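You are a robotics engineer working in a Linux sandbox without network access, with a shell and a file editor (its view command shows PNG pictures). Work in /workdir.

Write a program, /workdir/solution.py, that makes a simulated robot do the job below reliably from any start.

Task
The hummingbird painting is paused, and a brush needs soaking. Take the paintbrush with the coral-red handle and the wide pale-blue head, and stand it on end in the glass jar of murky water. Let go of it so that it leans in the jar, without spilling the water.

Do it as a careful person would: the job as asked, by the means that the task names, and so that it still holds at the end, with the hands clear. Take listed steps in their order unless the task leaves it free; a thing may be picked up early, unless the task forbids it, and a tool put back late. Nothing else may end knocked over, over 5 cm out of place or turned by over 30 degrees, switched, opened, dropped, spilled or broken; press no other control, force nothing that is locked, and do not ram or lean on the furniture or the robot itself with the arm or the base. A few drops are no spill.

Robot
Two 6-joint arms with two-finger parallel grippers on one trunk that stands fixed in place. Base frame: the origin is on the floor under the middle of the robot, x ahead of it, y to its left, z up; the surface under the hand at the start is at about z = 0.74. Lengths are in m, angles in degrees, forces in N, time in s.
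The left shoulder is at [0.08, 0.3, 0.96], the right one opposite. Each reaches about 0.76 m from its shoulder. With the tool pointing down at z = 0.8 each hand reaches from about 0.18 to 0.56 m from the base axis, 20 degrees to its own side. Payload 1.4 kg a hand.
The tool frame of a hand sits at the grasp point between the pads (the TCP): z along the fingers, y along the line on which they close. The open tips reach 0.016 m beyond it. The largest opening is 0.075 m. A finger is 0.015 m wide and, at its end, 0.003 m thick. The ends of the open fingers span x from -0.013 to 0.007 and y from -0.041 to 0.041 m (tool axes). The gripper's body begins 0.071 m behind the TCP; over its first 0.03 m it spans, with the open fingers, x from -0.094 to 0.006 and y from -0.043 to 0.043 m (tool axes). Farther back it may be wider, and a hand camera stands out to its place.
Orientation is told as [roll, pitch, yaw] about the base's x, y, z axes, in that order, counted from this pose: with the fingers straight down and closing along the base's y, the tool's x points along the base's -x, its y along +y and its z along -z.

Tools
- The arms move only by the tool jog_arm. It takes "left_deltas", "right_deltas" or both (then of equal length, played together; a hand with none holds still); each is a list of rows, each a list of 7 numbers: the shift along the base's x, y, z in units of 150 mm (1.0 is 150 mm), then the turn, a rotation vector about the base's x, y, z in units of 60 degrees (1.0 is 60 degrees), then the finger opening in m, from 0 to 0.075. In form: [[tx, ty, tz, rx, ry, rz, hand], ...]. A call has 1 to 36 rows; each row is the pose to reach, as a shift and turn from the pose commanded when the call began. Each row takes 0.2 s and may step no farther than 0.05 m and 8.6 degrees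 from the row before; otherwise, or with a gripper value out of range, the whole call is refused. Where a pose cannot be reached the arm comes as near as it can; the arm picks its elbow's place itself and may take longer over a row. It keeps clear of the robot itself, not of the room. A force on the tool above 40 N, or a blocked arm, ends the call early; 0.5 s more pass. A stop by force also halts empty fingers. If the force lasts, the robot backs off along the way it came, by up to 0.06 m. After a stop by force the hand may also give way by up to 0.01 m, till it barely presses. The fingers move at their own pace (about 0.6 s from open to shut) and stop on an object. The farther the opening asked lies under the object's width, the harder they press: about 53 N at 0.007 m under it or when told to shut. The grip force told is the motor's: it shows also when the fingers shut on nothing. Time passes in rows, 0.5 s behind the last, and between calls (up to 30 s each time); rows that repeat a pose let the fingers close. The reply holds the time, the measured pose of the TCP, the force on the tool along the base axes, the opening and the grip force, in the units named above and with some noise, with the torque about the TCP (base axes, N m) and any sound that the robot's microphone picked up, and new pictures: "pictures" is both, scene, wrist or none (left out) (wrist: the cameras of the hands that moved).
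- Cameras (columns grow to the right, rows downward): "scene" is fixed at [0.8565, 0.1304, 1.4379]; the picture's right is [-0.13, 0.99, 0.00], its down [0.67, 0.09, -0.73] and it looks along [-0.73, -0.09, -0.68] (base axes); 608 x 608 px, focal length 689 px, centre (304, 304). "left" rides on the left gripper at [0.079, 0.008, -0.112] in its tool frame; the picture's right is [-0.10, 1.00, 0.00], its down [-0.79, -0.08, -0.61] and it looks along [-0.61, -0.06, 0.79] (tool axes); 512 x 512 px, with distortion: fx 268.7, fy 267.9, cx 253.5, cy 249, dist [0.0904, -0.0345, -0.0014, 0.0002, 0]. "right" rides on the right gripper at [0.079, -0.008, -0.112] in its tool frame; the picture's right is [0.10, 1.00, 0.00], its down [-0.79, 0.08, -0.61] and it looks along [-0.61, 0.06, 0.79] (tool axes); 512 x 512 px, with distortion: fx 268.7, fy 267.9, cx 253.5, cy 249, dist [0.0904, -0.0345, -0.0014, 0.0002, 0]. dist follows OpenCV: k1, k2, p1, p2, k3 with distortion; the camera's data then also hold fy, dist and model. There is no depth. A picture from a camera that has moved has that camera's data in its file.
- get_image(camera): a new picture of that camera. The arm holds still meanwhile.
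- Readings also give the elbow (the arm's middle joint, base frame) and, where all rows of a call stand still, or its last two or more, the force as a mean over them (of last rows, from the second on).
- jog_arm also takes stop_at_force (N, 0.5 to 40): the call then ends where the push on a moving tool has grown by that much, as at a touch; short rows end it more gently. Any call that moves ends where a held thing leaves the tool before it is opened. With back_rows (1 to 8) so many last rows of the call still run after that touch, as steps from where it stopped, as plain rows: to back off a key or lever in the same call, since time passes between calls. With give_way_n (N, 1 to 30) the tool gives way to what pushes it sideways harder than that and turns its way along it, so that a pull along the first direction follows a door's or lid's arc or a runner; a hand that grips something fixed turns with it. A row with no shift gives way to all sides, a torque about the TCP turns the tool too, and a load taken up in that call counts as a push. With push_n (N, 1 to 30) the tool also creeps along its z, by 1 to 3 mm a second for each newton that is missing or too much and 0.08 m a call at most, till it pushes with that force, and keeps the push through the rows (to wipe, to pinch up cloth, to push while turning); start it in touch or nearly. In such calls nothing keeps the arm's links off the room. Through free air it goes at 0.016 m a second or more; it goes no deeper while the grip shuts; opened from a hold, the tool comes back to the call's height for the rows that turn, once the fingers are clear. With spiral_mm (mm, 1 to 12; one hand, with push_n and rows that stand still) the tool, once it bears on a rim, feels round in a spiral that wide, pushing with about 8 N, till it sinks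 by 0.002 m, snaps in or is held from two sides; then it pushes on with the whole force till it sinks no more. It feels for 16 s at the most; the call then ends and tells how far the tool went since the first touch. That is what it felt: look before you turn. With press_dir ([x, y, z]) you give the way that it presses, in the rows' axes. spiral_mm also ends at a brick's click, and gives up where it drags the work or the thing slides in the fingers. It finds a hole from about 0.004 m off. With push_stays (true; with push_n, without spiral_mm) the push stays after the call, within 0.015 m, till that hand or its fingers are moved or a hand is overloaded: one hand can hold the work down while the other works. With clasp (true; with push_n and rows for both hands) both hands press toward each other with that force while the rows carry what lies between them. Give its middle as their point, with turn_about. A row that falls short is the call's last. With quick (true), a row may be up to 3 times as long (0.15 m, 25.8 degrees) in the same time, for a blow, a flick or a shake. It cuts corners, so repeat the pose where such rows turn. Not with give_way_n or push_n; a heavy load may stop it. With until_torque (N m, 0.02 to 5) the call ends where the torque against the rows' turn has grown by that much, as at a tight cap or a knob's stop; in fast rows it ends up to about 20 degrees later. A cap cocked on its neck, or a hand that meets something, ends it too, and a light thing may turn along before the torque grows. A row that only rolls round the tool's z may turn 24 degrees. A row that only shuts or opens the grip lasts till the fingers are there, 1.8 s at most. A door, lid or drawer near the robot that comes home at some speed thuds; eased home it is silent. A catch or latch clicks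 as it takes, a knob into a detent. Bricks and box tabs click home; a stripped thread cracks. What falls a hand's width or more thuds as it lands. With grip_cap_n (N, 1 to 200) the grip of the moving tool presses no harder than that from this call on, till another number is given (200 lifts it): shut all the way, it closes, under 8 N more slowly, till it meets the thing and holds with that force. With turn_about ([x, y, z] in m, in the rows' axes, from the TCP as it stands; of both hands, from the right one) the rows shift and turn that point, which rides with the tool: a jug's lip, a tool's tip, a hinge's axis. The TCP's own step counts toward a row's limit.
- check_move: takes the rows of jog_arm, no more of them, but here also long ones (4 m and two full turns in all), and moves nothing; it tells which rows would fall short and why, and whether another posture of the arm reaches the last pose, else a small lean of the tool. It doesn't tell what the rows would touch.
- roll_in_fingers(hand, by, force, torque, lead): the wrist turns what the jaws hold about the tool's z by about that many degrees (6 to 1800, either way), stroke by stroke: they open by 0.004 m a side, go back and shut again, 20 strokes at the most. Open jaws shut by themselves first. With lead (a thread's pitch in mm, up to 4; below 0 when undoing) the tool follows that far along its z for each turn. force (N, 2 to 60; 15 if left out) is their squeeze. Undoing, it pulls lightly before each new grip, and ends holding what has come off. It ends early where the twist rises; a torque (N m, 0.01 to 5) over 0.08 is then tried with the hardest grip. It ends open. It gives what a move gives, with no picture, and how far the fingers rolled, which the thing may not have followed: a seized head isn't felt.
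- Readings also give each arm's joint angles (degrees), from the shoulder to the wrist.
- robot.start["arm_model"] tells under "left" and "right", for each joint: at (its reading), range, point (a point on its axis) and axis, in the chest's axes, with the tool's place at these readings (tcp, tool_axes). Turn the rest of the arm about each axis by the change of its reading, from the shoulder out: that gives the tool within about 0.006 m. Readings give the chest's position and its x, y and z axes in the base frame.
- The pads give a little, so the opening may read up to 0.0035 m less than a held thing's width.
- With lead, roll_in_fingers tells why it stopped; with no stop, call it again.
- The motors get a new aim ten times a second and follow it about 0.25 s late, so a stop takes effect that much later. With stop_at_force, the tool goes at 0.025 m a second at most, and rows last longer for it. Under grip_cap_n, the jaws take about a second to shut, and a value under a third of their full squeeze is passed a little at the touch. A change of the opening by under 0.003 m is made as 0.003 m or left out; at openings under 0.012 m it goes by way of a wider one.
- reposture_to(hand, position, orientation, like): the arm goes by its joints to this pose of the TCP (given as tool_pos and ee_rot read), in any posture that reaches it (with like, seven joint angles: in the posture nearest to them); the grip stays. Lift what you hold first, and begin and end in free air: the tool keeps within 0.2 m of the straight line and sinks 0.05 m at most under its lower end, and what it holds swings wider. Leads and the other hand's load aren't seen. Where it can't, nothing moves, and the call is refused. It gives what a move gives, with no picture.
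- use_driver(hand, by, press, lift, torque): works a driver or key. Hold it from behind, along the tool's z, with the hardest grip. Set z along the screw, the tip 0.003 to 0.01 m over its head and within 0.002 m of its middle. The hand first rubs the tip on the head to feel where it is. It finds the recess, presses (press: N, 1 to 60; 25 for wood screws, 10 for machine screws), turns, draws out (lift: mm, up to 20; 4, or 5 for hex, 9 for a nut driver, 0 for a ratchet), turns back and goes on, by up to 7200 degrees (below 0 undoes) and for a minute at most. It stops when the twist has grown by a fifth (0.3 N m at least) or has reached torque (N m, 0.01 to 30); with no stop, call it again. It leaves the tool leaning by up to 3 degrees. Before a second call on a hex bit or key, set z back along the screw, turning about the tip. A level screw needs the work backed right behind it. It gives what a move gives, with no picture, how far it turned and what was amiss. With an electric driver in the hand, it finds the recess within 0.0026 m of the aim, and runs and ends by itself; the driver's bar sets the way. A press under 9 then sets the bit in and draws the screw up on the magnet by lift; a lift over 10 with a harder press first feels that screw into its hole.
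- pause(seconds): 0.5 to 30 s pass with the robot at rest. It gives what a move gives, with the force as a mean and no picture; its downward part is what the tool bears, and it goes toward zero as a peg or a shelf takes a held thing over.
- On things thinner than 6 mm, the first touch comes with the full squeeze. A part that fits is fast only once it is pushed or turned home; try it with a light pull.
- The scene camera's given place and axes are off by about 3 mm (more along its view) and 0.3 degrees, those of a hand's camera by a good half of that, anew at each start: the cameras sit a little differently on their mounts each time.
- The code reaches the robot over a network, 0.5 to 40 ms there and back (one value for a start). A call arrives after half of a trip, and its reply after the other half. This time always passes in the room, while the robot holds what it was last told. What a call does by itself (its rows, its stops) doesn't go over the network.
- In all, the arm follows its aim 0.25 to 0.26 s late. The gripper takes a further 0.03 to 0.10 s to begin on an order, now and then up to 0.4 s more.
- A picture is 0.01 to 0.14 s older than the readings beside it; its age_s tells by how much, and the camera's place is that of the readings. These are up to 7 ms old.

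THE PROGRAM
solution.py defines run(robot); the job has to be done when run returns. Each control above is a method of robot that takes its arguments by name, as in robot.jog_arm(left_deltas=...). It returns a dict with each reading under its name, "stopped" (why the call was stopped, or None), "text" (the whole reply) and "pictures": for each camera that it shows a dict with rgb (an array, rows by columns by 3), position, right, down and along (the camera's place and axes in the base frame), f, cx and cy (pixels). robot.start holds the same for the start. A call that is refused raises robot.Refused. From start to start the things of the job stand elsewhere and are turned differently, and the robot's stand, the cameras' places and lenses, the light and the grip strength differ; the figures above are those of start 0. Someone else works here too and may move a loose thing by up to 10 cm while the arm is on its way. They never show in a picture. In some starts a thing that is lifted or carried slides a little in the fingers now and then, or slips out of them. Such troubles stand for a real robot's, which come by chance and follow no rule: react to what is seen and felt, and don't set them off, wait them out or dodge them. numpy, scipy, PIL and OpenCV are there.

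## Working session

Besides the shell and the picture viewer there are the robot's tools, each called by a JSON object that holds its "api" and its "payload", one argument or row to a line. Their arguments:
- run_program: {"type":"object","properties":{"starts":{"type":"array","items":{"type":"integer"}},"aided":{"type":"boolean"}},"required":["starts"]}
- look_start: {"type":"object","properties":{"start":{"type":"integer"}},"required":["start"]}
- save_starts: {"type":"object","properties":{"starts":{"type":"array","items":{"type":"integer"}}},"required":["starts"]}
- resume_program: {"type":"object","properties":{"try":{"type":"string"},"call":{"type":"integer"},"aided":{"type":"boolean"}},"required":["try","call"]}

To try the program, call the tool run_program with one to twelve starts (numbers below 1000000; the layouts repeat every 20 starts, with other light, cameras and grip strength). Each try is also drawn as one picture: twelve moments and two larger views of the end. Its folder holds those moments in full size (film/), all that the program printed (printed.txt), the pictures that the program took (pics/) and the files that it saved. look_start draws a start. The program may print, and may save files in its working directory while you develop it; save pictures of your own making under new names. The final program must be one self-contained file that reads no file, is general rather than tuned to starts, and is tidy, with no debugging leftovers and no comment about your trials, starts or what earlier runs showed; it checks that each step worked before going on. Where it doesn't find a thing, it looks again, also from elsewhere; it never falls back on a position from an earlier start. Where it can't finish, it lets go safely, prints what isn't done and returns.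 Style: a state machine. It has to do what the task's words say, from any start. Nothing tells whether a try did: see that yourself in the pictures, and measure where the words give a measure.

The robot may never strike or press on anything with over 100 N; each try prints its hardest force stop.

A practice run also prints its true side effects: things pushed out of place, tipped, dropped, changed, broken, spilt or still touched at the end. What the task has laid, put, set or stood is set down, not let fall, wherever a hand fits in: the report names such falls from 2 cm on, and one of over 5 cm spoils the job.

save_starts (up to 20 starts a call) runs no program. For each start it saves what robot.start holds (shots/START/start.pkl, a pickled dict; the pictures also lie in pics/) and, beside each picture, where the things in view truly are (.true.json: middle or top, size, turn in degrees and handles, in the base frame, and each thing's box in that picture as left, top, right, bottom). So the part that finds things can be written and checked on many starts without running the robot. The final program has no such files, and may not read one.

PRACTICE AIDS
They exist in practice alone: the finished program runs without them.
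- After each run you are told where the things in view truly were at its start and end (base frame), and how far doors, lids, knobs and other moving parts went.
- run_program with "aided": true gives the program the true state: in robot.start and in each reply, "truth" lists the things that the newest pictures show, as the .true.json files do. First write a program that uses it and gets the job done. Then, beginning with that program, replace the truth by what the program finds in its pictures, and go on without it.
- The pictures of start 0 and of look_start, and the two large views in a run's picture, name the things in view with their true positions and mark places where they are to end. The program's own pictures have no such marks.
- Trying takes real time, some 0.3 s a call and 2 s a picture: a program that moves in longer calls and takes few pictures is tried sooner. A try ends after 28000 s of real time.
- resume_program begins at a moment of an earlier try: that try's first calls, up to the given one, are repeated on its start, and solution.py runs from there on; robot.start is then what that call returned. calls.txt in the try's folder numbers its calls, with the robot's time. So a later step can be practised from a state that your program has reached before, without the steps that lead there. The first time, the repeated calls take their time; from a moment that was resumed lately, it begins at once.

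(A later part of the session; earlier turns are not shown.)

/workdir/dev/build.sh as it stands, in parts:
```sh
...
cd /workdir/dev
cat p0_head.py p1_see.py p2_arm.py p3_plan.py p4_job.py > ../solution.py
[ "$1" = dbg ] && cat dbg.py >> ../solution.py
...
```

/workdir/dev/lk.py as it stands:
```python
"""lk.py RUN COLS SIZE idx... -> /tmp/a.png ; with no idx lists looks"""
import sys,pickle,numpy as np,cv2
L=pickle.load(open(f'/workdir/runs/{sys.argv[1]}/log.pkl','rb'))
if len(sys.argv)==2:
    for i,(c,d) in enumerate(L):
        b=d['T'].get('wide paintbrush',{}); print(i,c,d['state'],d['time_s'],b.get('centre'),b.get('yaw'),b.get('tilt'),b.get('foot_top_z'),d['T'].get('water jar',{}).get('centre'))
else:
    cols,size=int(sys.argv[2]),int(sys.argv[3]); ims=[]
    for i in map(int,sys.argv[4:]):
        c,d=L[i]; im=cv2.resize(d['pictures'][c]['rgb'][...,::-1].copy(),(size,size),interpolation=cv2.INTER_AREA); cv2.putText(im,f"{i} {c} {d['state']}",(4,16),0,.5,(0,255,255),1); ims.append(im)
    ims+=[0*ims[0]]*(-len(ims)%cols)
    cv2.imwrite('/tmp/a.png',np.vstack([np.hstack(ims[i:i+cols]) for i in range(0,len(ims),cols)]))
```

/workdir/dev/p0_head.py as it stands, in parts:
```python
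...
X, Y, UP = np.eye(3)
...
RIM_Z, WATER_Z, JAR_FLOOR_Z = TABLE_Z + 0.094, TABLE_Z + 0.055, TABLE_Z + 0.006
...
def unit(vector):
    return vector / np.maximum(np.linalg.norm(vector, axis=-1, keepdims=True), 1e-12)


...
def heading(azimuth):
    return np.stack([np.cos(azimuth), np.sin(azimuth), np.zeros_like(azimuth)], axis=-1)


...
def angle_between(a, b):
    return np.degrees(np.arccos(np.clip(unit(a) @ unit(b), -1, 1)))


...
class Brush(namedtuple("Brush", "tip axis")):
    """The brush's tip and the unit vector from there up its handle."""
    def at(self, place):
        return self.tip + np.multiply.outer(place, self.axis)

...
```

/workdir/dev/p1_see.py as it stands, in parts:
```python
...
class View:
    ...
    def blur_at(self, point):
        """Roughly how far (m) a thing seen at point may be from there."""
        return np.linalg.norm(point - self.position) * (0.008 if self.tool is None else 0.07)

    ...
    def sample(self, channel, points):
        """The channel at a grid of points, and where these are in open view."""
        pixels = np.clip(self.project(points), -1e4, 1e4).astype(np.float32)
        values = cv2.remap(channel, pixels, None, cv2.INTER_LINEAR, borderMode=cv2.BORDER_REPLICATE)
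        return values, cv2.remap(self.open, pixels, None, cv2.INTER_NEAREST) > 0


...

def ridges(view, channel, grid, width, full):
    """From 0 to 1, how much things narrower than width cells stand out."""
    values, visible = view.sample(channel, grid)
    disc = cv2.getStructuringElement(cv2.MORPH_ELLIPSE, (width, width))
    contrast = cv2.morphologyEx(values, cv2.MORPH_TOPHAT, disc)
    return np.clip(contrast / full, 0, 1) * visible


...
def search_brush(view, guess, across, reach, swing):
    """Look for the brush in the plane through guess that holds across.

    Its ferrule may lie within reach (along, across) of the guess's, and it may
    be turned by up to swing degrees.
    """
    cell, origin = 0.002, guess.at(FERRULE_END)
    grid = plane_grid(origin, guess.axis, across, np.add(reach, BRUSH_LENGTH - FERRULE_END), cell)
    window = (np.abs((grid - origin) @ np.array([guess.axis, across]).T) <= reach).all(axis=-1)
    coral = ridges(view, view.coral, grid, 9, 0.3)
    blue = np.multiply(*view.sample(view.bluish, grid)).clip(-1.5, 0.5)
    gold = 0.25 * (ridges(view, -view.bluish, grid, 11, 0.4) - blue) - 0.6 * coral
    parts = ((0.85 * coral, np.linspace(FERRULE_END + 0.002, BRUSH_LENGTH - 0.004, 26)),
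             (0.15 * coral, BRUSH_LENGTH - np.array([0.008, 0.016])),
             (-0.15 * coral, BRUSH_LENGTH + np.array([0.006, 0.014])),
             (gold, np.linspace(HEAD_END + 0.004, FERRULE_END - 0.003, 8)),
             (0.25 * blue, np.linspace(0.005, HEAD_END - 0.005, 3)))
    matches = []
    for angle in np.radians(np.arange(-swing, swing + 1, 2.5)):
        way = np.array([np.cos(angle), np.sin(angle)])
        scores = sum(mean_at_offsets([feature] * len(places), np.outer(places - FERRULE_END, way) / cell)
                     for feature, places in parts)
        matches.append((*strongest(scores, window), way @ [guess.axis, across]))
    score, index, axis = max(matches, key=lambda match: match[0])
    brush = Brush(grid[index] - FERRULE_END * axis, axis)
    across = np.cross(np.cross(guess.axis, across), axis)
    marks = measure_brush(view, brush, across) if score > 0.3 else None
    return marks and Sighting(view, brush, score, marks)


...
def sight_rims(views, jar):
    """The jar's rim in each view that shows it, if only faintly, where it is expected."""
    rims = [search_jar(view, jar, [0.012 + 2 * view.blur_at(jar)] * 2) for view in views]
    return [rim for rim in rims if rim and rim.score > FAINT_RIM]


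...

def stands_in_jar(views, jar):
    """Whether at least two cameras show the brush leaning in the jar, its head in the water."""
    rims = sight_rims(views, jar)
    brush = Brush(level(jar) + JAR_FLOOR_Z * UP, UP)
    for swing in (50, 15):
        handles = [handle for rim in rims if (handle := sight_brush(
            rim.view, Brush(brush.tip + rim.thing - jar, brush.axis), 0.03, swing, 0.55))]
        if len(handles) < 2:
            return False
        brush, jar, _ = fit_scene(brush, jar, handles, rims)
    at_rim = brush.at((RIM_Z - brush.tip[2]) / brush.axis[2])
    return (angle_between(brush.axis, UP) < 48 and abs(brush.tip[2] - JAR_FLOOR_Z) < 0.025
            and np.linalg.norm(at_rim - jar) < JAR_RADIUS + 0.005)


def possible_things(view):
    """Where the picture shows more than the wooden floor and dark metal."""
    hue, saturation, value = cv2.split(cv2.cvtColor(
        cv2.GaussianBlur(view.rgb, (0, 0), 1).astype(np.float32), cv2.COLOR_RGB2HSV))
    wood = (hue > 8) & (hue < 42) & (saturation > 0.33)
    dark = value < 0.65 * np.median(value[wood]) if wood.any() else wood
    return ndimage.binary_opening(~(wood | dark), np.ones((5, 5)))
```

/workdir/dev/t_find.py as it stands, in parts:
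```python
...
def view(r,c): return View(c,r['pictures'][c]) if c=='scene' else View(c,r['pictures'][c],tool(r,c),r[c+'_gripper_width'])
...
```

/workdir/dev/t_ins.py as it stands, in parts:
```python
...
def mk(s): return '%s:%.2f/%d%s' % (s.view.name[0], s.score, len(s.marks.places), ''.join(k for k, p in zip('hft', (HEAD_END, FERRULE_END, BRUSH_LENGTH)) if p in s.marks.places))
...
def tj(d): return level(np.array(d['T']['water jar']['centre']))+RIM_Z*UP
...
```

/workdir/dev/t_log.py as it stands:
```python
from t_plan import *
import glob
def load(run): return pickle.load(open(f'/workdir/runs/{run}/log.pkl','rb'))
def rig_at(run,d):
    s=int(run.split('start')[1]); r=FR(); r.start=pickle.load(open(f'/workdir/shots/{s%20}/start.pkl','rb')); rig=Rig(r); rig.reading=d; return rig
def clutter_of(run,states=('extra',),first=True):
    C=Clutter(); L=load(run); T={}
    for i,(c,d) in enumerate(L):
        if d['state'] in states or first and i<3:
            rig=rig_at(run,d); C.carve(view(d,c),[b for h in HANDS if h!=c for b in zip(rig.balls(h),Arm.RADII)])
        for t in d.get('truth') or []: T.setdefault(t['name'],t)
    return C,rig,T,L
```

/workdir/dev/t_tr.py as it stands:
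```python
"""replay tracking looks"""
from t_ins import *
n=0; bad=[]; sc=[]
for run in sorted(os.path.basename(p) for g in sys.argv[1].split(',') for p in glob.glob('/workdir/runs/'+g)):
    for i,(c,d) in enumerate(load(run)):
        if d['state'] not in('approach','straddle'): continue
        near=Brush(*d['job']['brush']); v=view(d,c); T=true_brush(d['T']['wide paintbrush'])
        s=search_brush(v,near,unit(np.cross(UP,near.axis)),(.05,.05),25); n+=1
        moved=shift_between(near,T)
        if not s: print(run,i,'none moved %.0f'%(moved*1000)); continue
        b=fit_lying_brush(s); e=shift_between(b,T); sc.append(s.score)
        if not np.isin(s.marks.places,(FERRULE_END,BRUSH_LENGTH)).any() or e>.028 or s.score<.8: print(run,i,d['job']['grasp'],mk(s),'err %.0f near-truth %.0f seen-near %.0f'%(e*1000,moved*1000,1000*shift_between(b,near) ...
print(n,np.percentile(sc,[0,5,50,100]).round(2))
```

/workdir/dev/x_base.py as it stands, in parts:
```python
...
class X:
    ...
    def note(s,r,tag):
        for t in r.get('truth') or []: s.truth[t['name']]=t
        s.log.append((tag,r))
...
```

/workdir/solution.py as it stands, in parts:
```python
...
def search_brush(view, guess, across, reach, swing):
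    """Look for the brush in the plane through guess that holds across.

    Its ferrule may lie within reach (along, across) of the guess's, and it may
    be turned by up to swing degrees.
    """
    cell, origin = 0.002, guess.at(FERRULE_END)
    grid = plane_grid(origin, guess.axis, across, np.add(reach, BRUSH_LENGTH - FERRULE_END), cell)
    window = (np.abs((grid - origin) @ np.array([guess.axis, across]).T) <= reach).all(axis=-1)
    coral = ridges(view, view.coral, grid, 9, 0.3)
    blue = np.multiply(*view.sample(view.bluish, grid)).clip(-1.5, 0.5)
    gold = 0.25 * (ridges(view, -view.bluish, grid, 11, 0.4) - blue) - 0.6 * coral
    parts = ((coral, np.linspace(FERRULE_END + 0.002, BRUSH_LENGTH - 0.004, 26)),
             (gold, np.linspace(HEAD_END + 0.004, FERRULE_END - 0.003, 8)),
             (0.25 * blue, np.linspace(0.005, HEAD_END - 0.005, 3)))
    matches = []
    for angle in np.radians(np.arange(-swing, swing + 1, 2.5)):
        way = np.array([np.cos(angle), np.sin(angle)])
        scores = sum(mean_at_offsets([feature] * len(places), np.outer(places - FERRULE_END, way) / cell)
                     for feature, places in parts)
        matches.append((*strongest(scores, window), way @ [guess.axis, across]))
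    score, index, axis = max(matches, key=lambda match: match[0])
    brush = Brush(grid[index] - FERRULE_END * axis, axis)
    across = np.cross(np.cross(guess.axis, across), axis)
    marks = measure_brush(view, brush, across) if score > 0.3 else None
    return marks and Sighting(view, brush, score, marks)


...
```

```bash
cd /workdir/dev && python3 - <<'E'
p=open('p1_see.py').read()
p=p.replace("((0.85 * coral, np.lin","((coral, np.lin").replace("0.15 * coral, BRUSH","0.12 * coral, BRUSH")
open('p1_see.py','w').write(p)
E
OMP_NUM_THREADS=1 python3 t_tr.py '009_*,008_*' > /tmp/i2.txt 2>&1 & OMP_NUM_THREADS=1 python3 t_find.py 0 40 > /tmp/i1.txt; wait; cat /tmp/i2.txt /tmp/i1.txt
```

```text
008_start3 6 none moved 81
008_start7 61 ('left', 0.116, 0, 1) l:1.56/17ft err 32 near-truth 20 seen-near 13
008_start7 77 ('left', 0.116, 0, 1) l:1.30/16ft err 35 near-truth 20 seen-near 17
008_start7 91 ('left', 0.116, 0, 1) l:1.59/17ft err 32 near-truth 20 seen-near 14
008_start7 107 ('left', 0.116, 0, 1) l:1.48/14ft err 33 near-truth 20 seen-near 15
008_start9 17 ('left', 0.116, 0, 1) l:0.87/12 err 5 near-truth 59 seen-near 55
009_start13 6 ('right', 0.116, 0, 1) r:0.74/11 err 24 near-truth 68 seen-near 46
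009_start16 11 ('right', 0.14, 0, 1) r:0.68/11t err 13 near-truth 63 seen-near 61
009_start16 12 ('right', 0.14, 0, 1) r:0.63/10f err 69 near-truth 67 seen-near 2
009_start16 13 ('right', 0.14, 0, 1) r:0.61/9 err 38 near-truth 69 seen-near 32
274 [0.61 1.34 1.63 1.71]
 0 | B1.67   1mm   1d hft J0.98   2mm | B0.70 460mm  37d --t J0.49 303mm | B1.60  14mm   1d hft J0.51 158mm 3.4s
 1 | B1.23   6mm   0d hf- J0.91   7mm | B0.77 103mm 179d --- J0.98  10mm | B1.41  32mm   2d hft J0.47 535mm 3.5s
 2 | B0.77   9mm   0d h-t J0.92   8mm | B1.33  28mm   0d h-- J0.93  14mm |                      J0.58 513mm 3.3s
 3 | B1.67   4mm   0d hft J0.97   1mm | B1.62   8mm   1d hft J0.90   2mm | B1.60  17mm   0d hft J0.53 271mm 3.6s
 4 | B1.57   3mm   1d hft J0.94   4mm | B0.68 470mm 134d --t J0.73  13mm | B1.46  24mm   1d hft J0.49 201mm 3.5s
 5 | B1.70  10mm   1d hft J0.95   7mm | B1.59  27mm   2d hft J0.97   2mm | B1.54  16mm   6d hft J0.62  44mm 3.4s
 6 | B1.58   2mm   0d hft J0.94   2mm | B0.92  22mm   1d hft J0.59  13mm | B1.42  17mm   2d hft J0.44 251mm 3.4s
 7 | B1.59   6mm   0d hft J0.92   4mm | B1.15  37mm   2d hf- J0.76   8mm | B1.52  16mm   0d hft J0.48 253mm 3.4s
 8 | B1.64   8mm   0d hft J0.99   5mm | B1.55  13mm   1d hft J0.74   2mm | B1.55  11mm   1d hft J0.44 254mm 3.6s
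 9 | B1.65   7mm   1d hft J0.91  15mm | B1.54   9mm   1d hft J0.87   7mm | B1.42  45mm   6d hft J0.45 505mm 3.5s
10 | B1.60   2mm   0d hft J0.94   3mm | B1.53  21mm   3d hft J0.82   8mm | B1.35  10mm   1d hft J0.51 339mm 3.5s
11 | B1.49   5mm   1d hft J0.94   2mm | B1.64  15mm   1d hft J0.63 256mm | B1.56   3mm   5d hft J0.64 166mm 3.2s
12 | B1.60   2mm   1d hft J0.92   1mm |                      J0.86  15mm | B1.54  15mm   3d hft J0.80  19mm 3.1s
13 | B1.69   6mm   1d hft J0.94   6mm | B1.48  19mm   1d hft J0.65   7mm | B1.54  10mm   1d hft J0.49 232mm 3.2s
14 | B1.60   7mm   0d hft J0.89   4mm | B1.03  37mm   0d hf- J0.88  22mm | B1.56  37mm   2d hft J0.57  21mm 3.4s
15 | B1.66   8mm   0d hft J0.92   7mm |                      J0.58 380mm | B1.62  10mm   0d hft J0.47 181mm 3.4s
16 | B1.46   9mm   1d hft J0.96  11mm | B0.90  23mm   2d hft J0.58 229mm | B1.49  20mm   3d hft J0.52 443mm 3.4s
17 | B1.58   4mm   1d hft J0.98   5mm | B1.58  16mm   4d hft J0.94  17mm | B1.62  14mm   3d hft J0.47  96mm 3.3s
18 | B1.57   3mm   0d hft J0.98   3mm | B1.41  26mm   3d hf- J0.87   3mm | B1.59  17mm   1d hft J0.55 242mm 3.2s
19 | B1.63  11mm   0d hft J0.93  10mm | B1.53  13mm   2d hft J0.89  12mm | B1.56  28mm   1d hft J0.50 329mm 3.3s
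20 | B1.58   5mm   1d hft J0.94   6mm | B0.69 462mm  37d --t J0.50 299mm | B1.62  12mm   1d hft J0.47 236mm 3.3s
21 | B1.64  12mm   1d hft J0.95  10mm | B0.96 310mm  58d --t J0.88  12mm | B1.38  12mm   2d hft J0.43 210mm 3.1s
22 | B0.96   5mm   1d hft J0.96   3mm | B1.38  27mm   1d hf- J0.93  15mm | B1.11  26mm   0d hf- J0.48 170mm 3.1s
23 | B1.65   3mm   0d hft J0.91   6mm | B1.38  12mm   1d hf- J0.57   7mm | B1.62  17mm   0d hft J0.55 280mm 3.1s
24 | B1.60   4mm   0d hft J0.97   4mm | B1.01  49mm   1d hf- J0.79  16mm | B1.45  25mm   1d hf- J0.47 212mm 3.1s
25 | B1.62   4mm   0d hft J0.87   4mm | B1.59  30mm   2d hft J0.97   4mm | B1.58  17mm   6d hft J0.57 288mm 2.9s
26 | B1.53   4mm   0d hft J0.86   3mm | B1.54  23mm   0d hft J0.85   1mm | B1.34  21mm   3d hft J0.50 551mm 2.9s
27 | B1.61   4mm   0d hft J0.95   4mm | B1.19  37mm   2d hf- J0.71   8mm | B1.48  15mm   1d hf- J0.48 256mm 3.0s
28 | B1.52   7mm   0d hft J0.95   4mm | B1.53  18mm   0d hft J0.68   9mm | B1.58  16mm   1d hft J0.48 355mm 2.9s
29 | B1.46   3mm   0d hft J0.94   4mm | B1.45  12mm   2d hft J0.82   6mm | B1.56  16mm   8d hft J0.89  43mm 3.0s
30 | B1.64   8mm   1d hft J0.93   8mm | B1.46  23mm   1d hf- J0.85  14mm |                      J0.42 467mm 3.1s
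31 | B1.57   3mm   0d hft J0.95   3mm | B1.59  11mm   1d hft J0.60 252mm | B1.58   9mm   5d hft J0.67  22mm 3.1s
32 | B1.63   7mm   0d hft J0.94   5mm |                      J0.83  10mm | B1.63  12mm   2d hf- J0.59 253mm 3.3s
33 | B1.64   3mm   1d hft J0.95   3mm | B1.50  22mm   1d hft J0.59   7mm | B1.52  12mm   2d hft J0.52 207mm 3.3s
34 | B1.61   6mm   0d hft J0.94   5mm | B1.41  37mm   3d hft J0.95  17mm | B1.53  33mm   2d hft J0.57  15mm 3.3s
35 | B1.64   5mm   1d hft J0.97   5mm |                      J0.51 386mm | B1.61  11mm   0d hft J0.50   7mm 3.1s
36 | B1.55   6mm   1d hft J0.98   4mm | B1.43  18mm   2d hft J0.88  11mm | B1.53  22mm   3d hft J0.51 440mm 3.0s
37 | B1.65   8mm   1d hft J0.92   7mm | B1.59  18mm   4d hft J0.91  18mm |                      J0.44 464mm 3.2s
38 | B1.53   5mm   0d hft J0.93   3mm | B1.45  26mm   2d hft J0.89   5mm | B1.58  13mm   1d hft J0.46 385mm 3.3s
39 | B1.54   5mm   0d hft J0.90   5mm | B1.54  13mm   2d hft J0.84  13mm | B1.55  31mm   0d hft J0.50 188mm 3.4s
```

```bash
cd /workdir/dev && grep -n "0.12 \* coral\|foreshortening\|weight" p1_see.py && grep -n "HAND_ERROR\|RIM_RADIUS, " p0_head.py
cat > t_st.py <<'E'
"""replay the final check on all looks after release"""
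from t_ins import *
def triples(run):
    L=load(run); i=0
    while i<len(L)-2:
        if L[i][1]['state'] in('survey','extra') and L[i][0]=='scene':
            yield i,[view(d,c) for c,d in L[i:i+3]],L[i+2][1]; i+=3
        else: i+=1
G=stands_in_jar.__globals__; f0=G['fit_scene']; note=[]
def f1(b,j,hs,rs,*a):
    r=f0(b,j,hs,rs,*a); note.append(' '.join(mk(h) for h in hs)+' z%.0f lean%.0f'%((r[0].tip[2]-JAR_FLOOR_Z)*1000,angle_between(r[0].axis,UP))); return r
G['fit_scene']=f1
if __name__=='__main__':
  tot=Counter()
  for run in sorted(os.path.basename(p) for g in sys.argv[1].split(',') for p in glob.glob('/workdir/runs/'+g)):
    out=''
    for i,views,d in triples(run):
        b=d['T']['wide paintbrush']; up=b['tilt']>30 and b['foot_top_z'][1]>.85
        if not up and 'neg' not in sys.argv: continue
        note.clear(); r=stands_in_jar(views,tj(d)+(.004,-.003,0)); out+='TF'[not r] if up else 'X.'[not r]; tot[up,bool(r)]+=1
        if up and not r and 'v' in sys.argv: print('   ',run,i,[x.view.name[0]+'%.2f'%x.score for x in sight_rims(views,tj(d))],note)
    print(run,out,flush=True)
  print(tot)
E
OMP_NUM_THREADS=1 python3 t_st.py '009_*' v > /tmp/i1.txt 2>&1 & OMP_NUM_THREADS=1 python3 t_st.py '008_*' v > /tmp/i2.txt 2>&1; wait; cat /tmp/i1.txt /tmp/i2.txt
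```

```text
87:    weights = (profile - 0.49 * profile.max()) * (humps == humps[np.argmax(profile)])
88:    return weights @ coordinates / weights.sum()
104:             (0.12 * coral, BRUSH_LENGTH - np.array([0.008, 0.016])),
105:             (-0.12 * coral, BRUSH_LENGTH + np.array([0.006, 0.014])),
159:    for place, profile, least, slack, weight in ends:
164:            marks.append((place, pixel(found, np.polyval(line, found)), weight * tangent))
287:    foreshortening = np.linalg.norm(across)
288:    if foreshortening < 0.25:
290:    sighting = search_brush(view, guess, unit(across), (slack * max(1, 0.6 / foreshortening), slack), swing)
27:JAR_RADIUS, RIM_RADIUS, RIM_WIDTH = 0.038, 0.033, 0.004
33:HAND_ERROR = np.array([0.012] * 3 + [0.05] * 3)  # usual shift and turn of a hand from its reading
    009_start10 30 ['s0.90'] []
009_start10 TTFT
    009_start13 34 ['s0.92'] []
    009_start13 43 ['s0.92'] []
    009_start13 46 ['s0.92'] []
009_start13 FTTFF
    009_start14 24 ['s0.85', 'l0.76'] []
    009_start14 27 ['s0.87', 'l0.92'] []
    009_start14 30 ['s0.86'] []
    009_start14 33 ['s0.86', 'l0.81'] []
    009_start14 36 ['s0.86', 'l0.94'] []
    009_start14 39 ['s0.86'] []
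    009_start14 42 ['s0.85', 'l0.80'] []
009_start14 FFFFFFF
    009_start15 36 ['s0.89'] []
    009_start15 39 ['s0.88', 'r0.83'] []
009_start15 TTFF
    009_start16 52 ['s0.96', 'l0.84', 'r0.79'] ['s:0.77/8t l:1.00/14 r:0.97/13 z52 lean35', 's:1.05/13ft l:0.57/9 z53 lean42']
    009_start16 55 ['s0.94'] []
009_start16 TFFT
    009_start17 50 ['s0.93', 'r0.80'] []
    009_start17 59 ['s0.92'] []
009_start17 FTTFT
    009_start18 22 ['s0.94', 'l0.75'] []
    009_start18 31 ['s0.94'] []
    009_start18 34 ['s0.95', 'r0.54'] []
009_start18 FTTFF
    009_start19 35 ['s0.91'] []
009_start19 TTFT
    009_start7 38 ['s0.90', 'r0.86'] []
    009_start7 44 ['s0.90'] []
    009_start7 47 ['s0.88'] []
009_start7 FTFF
Counter({(True, False): 24, (True, True): 18})
    008_start1 61 ['s0.89'] []
008_start1 TTFT
008_start10 
    008_start11 32 ['s0.92', 'l0.66'] []
    008_start11 41 ['s0.91'] []
    008_start11 44 ['s0.92', 'r0.88'] []
008_start11 FTTFF
    008_start12 35 ['s0.97', 'r0.52'] []
008_start12 TTFT
    008_start2 39 ['s0.93', 'r0.87'] []
    008_start2 48 ['s0.93'] []
    008_start2 51 ['s0.93', 'l0.76', 'r0.71'] []
008_start2 FTTFF
    008_start3 37 ['s0.95'] []
    008_start3 40 ['s0.95', 'l0.73', 'r0.71'] ['s:0.65/7t l:0.97/15t r:0.91/12 z57 lean36']
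008_start3 TTTFF
    008_start5 35 ['s0.91', 'r0.83'] []
    008_start5 44 ['s0.91'] []
008_start5 FTTFT
    008_start7 151 ['s0.89'] []
    008_start7 154 ['s0.86'] []
008_start7 TTFF
    008_start8 50 ['s0.99', 'r0.87'] ['s:0.83/9t r:0.90/14t z23 lean36', 's:0.90/10t r:0.97/14t z31 lean36']
    008_start8 53 ['s0.98', 'l0.77'] ['s:0.81/9t l:0.94/15t z35 lean33', 's:0.91/12ft l:0.68/14f z54 lean35']
    008_start8 56 ['s0.98'] []
    008_start8 59 ['s0.98', 'l0.61'] ['s:0.83/9t l:0.97/15t z35 lean33', 's:0.95/13ft l:0.63/13f z30 lean36']
008_start8 FFFF
    008_start9 51 ['s0.93'] []
008_start9 TTFT
Counter({(True, True): 21, (True, False): 19})
```

```bash
cd /workdir/dev && python3 - <<'E'
p=open('p1_see.py').read()
a=p.index('def stands_in_jar'); b=p.index('def possible_things')
new='''def leaning_score(views, jar):
    """From 0 to 1, how well two cameras agree on a handle that leans out of the jar, coral to its very end."""
    azimuth, skew = np.radians(np.reshape(np.meshgrid(np.arange(0, 360, 3), np.arange(-60, 61, 10)), (2, -1)))
    tips = (JAR_FLOOR_Z - RIM_Z) * UP - RIM_RADIUS * heading(azimuth + skew)
    handles = Brush(tips, unit(0.8 * RIM_RADIUS * heading(azimuth) - tips)).at(np.linspace(0.1, 0.175, 16))
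    scores = [np.zeros(len(tips))] * 2
    for rim in sight_rims(views, jar):
        view = rim.view
        pixels_per_m = view.focal[0] / np.linalg.norm(jar - view.position)
        thin = ridges(view.coral, 0.02 * pixels_per_m, 0.3)
        near_thin = cv2.dilate(thin, disc((0.004 + 0.5 * view.blur_at(jar)) * pixels_per_m))
        seen = np.multiply(*view.sample(near_thin, rim.thing + handles))
        scores.append(np.minimum(seen[:8].mean(axis=0), seen[8:].mean(axis=0)))
    return np.sort(scores, axis=0)[-2].max()


def stands_in_jar(views, jar):
    return leaning_score(views, jar) > 0.65


'''
p=p[:a]+new+p[b:]
p=p.replace('''def ridges(view, channel, grid, width, full):
    """From 0 to 1, how much things narrower than width cells stand out."""
    values, visible = view.sample(channel, grid)
    disc = cv2.getStructuringElement(cv2.MORPH_ELLIPSE, (width, width))
    contrast = cv2.morphologyEx(values, cv2.MORPH_TOPHAT, disc)
    return np.clip(contrast / full, 0, 1) * visible
''','''def disc(width):
    return cv2.getStructuringElement(cv2.MORPH_ELLIPSE, (int(width) | 1,) * 2)


def ridges(image, width, full):
    """From 0 to 1, how much things narrower than width stand out."""
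    return np.clip(cv2.morphologyEx(image, cv2.MORPH_TOPHAT, disc(width)) / full, 0, 1)
''')
p=p.replace('''    coral = ridges(view, view.coral, grid, 9, 0.3)
    blue = np.multiply(*view.sample(view.bluish, grid)).clip(-1.5, 0.5)
    gold = 0.25 * (ridges(view, -view.bluish, grid, 11, 0.4) - blue) - 0.6 * coral
''','''    (coral, visible), (bluish, _) = view.sample(view.coral, grid), view.sample(view.bluish, grid)
    coral, blue = ridges(coral, 9, 0.3) * visible, bluish.clip(-1.5, 0.5) * visible
    gold = 0.25 * (ridges(-bluish, 11, 0.4) * visible - blue) - 0.6 * coral
''')
open('p1_see.py','w').write(p)
E
cat > t_st.py <<'E'
"""replay the final check on all survey looks"""
from t_ins import *
def triples(run):
    L=load(run); i=0
    while i<len(L)-2:
        if L[i][1]['state'] in('survey','extra') and L[i][0]=='scene':
            yield i,[view(d,c) for c,d in L[i:i+3]],L[i+2][1]; i+=3
        else: i+=1
if __name__=='__main__':
  for run in sorted(os.path.basename(p) for g in sys.argv[1].split(',') for p in glob.glob('/workdir/runs/'+g)):
    pos,neg=[],[]
    for i,views,d in triples(run):
        b=d['T']['wide paintbrush']; up=b['tilt']>30 and b['foot_top_z'][1]>.85; J=tj(d)+(.004,-.003,0)
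        r=leaning_score(views,J)
        (pos if up else neg).append('%.2f'%r+(''.join(x.view.name[0] for x in sight_rims(views,J)) if up else ''))
    print(run,'POS',*pos,'NEG',max(neg,default=''),flush=True)
E
OMP_NUM_THREADS=1 python3 t_st.py '009_*,007_*' > /tmp/i1.txt 2>&1 & OMP_NUM_THREADS=1 python3 t_st.py '008_*' > /tmp/i2.txt 2>&1; wait; cat /tmp/i1.txt /tmp/i2.txt
```

```text
007_start0 POS 1.00slr NEG 0.00
007_start1 POS 1.00sr 0.93lr 0.00s 0.67slr NEG 0.30
007_start4 POS 1.00sl 1.00slr NEG 0.12
007_start6 POS 1.00slr NEG 0.20
009_start10 POS 1.00sr 0.95slr 0.00s 1.00sl NEG 0.13
009_start13 POS 0.00s 1.00slr 1.00slr 0.00s 0.00s NEG 0.23
009_start14 POS 1.00sl 1.00sl 0.00s 1.00sl 1.00sl 0.00s 1.00sl NEG 0.22
009_start15 POS 1.00slr 1.00slr 0.00s 0.14sr NEG 0.17
009_start16 POS 1.00slr 0.91slr 0.00s 1.00sl NEG 0.45
009_start17 POS 1.00sr 1.00slr 1.00slr 0.00s 1.00slr NEG 0.29
009_start18 POS 1.00sl 1.00slr 1.00slr 0.00s 1.00sr NEG 0.31
009_start19 POS 1.00sl 1.00slr 0.00s 0.23sr NEG 0.18
009_start7 POS 1.00sr 1.00slr 0.00s 0.00s NEG 0.19
008_start1 POS 1.00sr 0.96lr 0.00s 1.00slr NEG 0.24
008_start10 POS NEG 0.22
008_start11 POS 1.00sl 1.00slr 1.00slr 0.00s 0.26sr NEG 0.28
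008_start12 POS 1.00slr 1.00slr 0.22sr 1.00slr NEG 0.18
008_start2 POS 1.00sr 1.00slr 1.00slr 0.00s 1.00slr NEG 0.25
008_start3 POS 1.00sr 1.00slr 1.00slr 0.00s 1.00slr NEG 0.20
008_start5 POS 1.00sr 1.00slr 1.00slr 0.00s 1.00slr NEG 0.21
008_start7 POS 1.00slr 1.00slr 0.00s 0.00s NEG 0.28
008_start8 POS 1.00sr 0.95sl 0.00s 1.00sl NEG 0.19
008_start9 POS 1.00slr 1.00slr 0.00s 1.00slr NEG 0.35
```

```bash
cd /workdir && python3 dev/lk.py 007_start1 | tail -13; n=$(python3 dev/lk.py 007_start1 | tail -12 | head -1 | cut -d' ' -f1); python3 dev/lk.py 007_start1 3 520 $n $((n+1)) $((n+2)) $((n+3)) $((n+4)) $((n+5))
```

```text
68 right insert 193.7 [0.572, 0.119, 0.924] -26.0 69 [0.837, 1.01] [0.516, 0.122, 0.787]
69 scene survey 198.6 [0.532, 0.115, 0.821] -17.0 64 [0.74, 0.901] [0.516, 0.122, 0.787]
70 left survey 198.6 [0.532, 0.115, 0.821] -17.0 64 [0.74, 0.901] [0.516, 0.122, 0.787]
71 right survey 198.6 [0.532, 0.115, 0.821] -17.0 64 [0.74, 0.901] [0.516, 0.122, 0.787]
72 scene survey 215.1 [0.532, 0.115, 0.821] -17.0 64 [0.74, 0.901] [0.516, 0.122, 0.787]
73 left survey 215.1 [0.532, 0.115, 0.821] -17.0 64 [0.74, 0.901] [0.516, 0.122, 0.787]
74 right survey 215.1 [0.532, 0.115, 0.821] -17.0 64 [0.74, 0.901] [0.516, 0.122, 0.787]
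75 scene survey 234.7 [0.532, 0.115, 0.821] -17.0 64 [0.74, 0.901] [0.516, 0.122, 0.787]
76 left survey 234.7 [0.532, 0.115, 0.821] -17.0 64 [0.74, 0.901] [0.516, 0.122, 0.787]
77 right survey 234.7 [0.532, 0.115, 0.821] -17.0 64 [0.74, 0.901] [0.516, 0.122, 0.787]
78 scene survey 250.2 [0.532, 0.115, 0.821] -17.0 64 [0.74, 0.901] [0.516, 0.122, 0.787]
79 left survey 250.2 [0.532, 0.115, 0.821] -17.0 64 [0.74, 0.901] [0.516, 0.122, 0.787]
80 right survey 250.2 [0.532, 0.115, 0.821] -17.0 64 [0.74, 0.901] [0.516, 0.122, 0.787]
```

View /tmp/a.png

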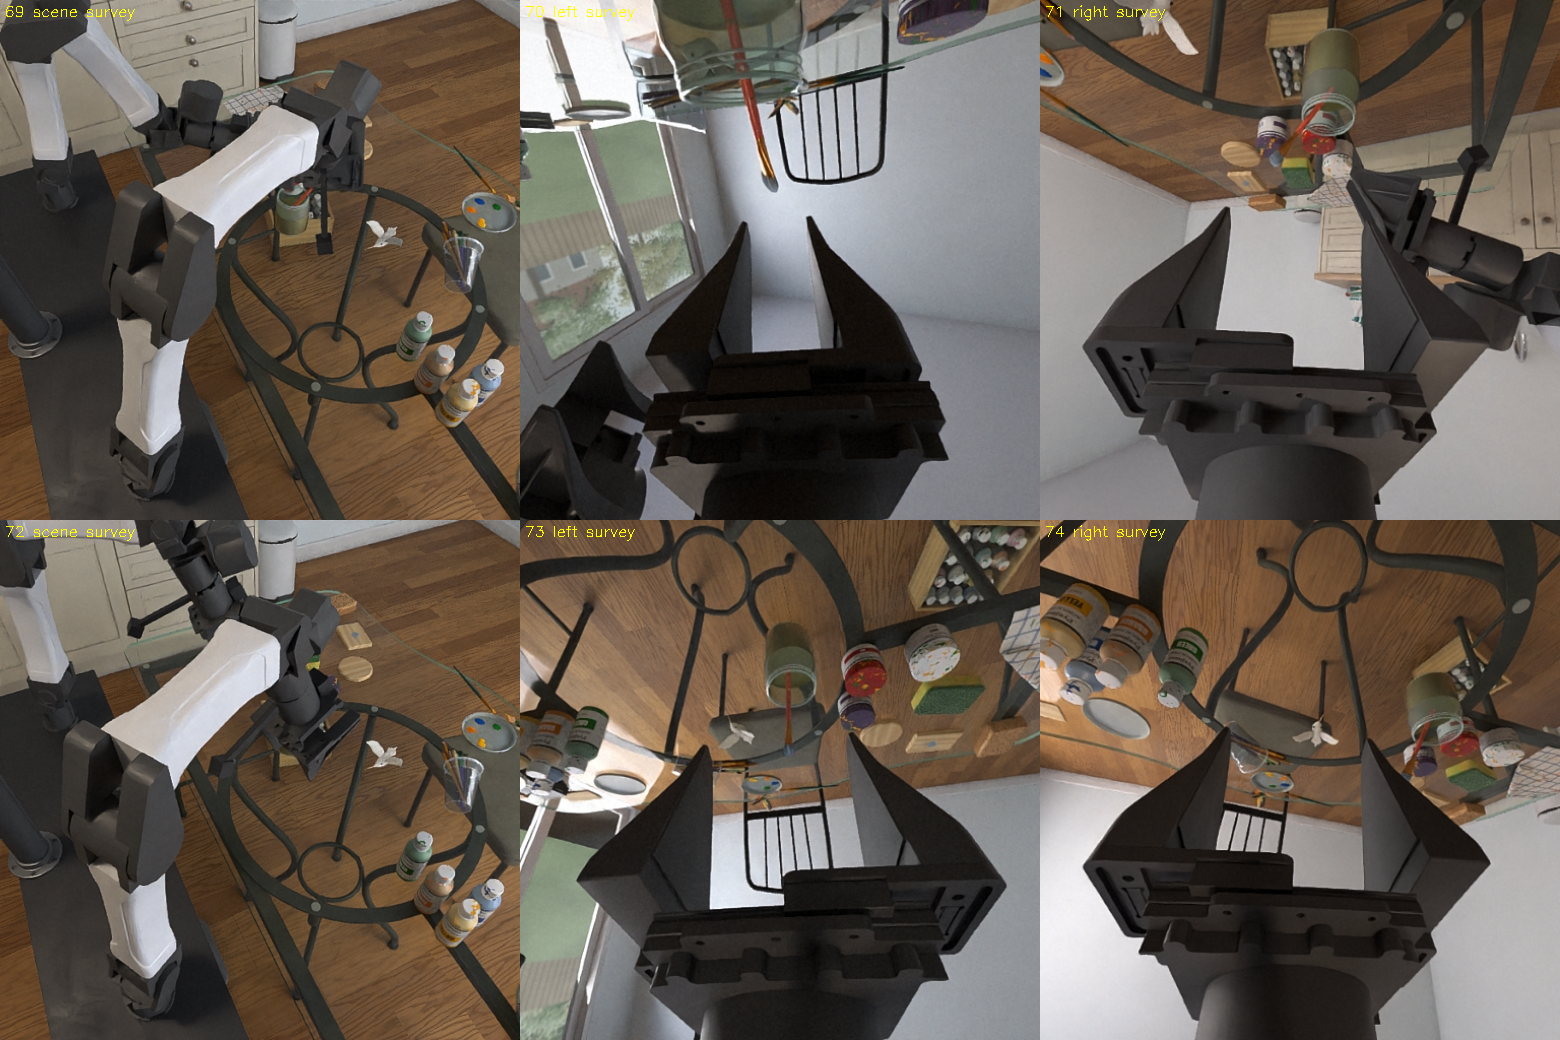

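```bash
cd /workdir/dev && sed -i 's/(0.004 + 0.5 \* view.blur_at(jar))/(0.004 + 0.3 * view.blur_at(jar))/' p1_see.py && (OMP_NUM_THREADS=1 python3 t_st.py '009_*,007_*' > /tmp/i1.txt 2>&1 & OMP_NUM_THREADS=1 python3 t_st.py '008_*' > /tmp/i2.txt 2>&1; wait; cat /tmp/i1.txt /tmp/i2.txt)
```

```text
007_start0 POS 1.00slr NEG 0.00
007_start1 POS 0.98sr 0.74lr 0.00s 0.54slr NEG 0.26
007_start4 POS 0.99sl 1.00slr NEG 0.11
007_start6 POS 1.00slr NEG 0.16
009_start10 POS 1.00sr 0.93slr 0.00s 0.99sl NEG 0.10
009_start13 POS 0.00s 1.00slr 1.00slr 0.00s 0.00s NEG 0.20
009_start14 POS 1.00sl 1.00sl 0.00s 1.00sl 1.00sl 0.00s 1.00sl NEG 0.20
009_start15 POS 1.00slr 1.00slr 0.00s 0.13sr NEG 0.15
009_start16 POS 1.00slr 0.88slr 0.00s 0.98sl NEG 0.36
009_start17 POS 1.00sr 1.00slr 1.00slr 0.00s 1.00slr NEG 0.24
009_start18 POS 1.00sl 1.00slr 1.00slr 0.00s 1.00sr NEG 0.29
009_start19 POS 0.99sl 1.00slr 0.00s 0.13sr NEG 0.15
009_start7 POS 1.00sr 1.00slr 0.00s 0.00s NEG 0.16
008_start1 POS 1.00sr 0.78lr 0.00s 1.00slr NEG 0.23
008_start10 POS NEG 0.20
008_start11 POS 1.00sl 1.00slr 1.00slr 0.00s 0.26sr NEG 0.26
008_start12 POS 1.00slr 1.00slr 0.19sr 1.00slr NEG 0.15
008_start2 POS 1.00sr 1.00slr 1.00slr 0.00s 1.00slr NEG 0.25
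008_start3 POS 1.00sr 1.00slr 1.00slr 0.00s 1.00slr NEG 0.18
008_start5 POS 1.00sr 1.00slr 1.00slr 0.00s 1.00slr NEG 0.19
008_start7 POS 1.00slr 1.00slr 0.00s 0.00s NEG 0.24
008_start8 POS 1.00sr 0.92sl 0.00s 1.00sl NEG 0.16
008_start9 POS 1.00slr 1.00slr 0.00s 1.00slr NEG 0.30
```

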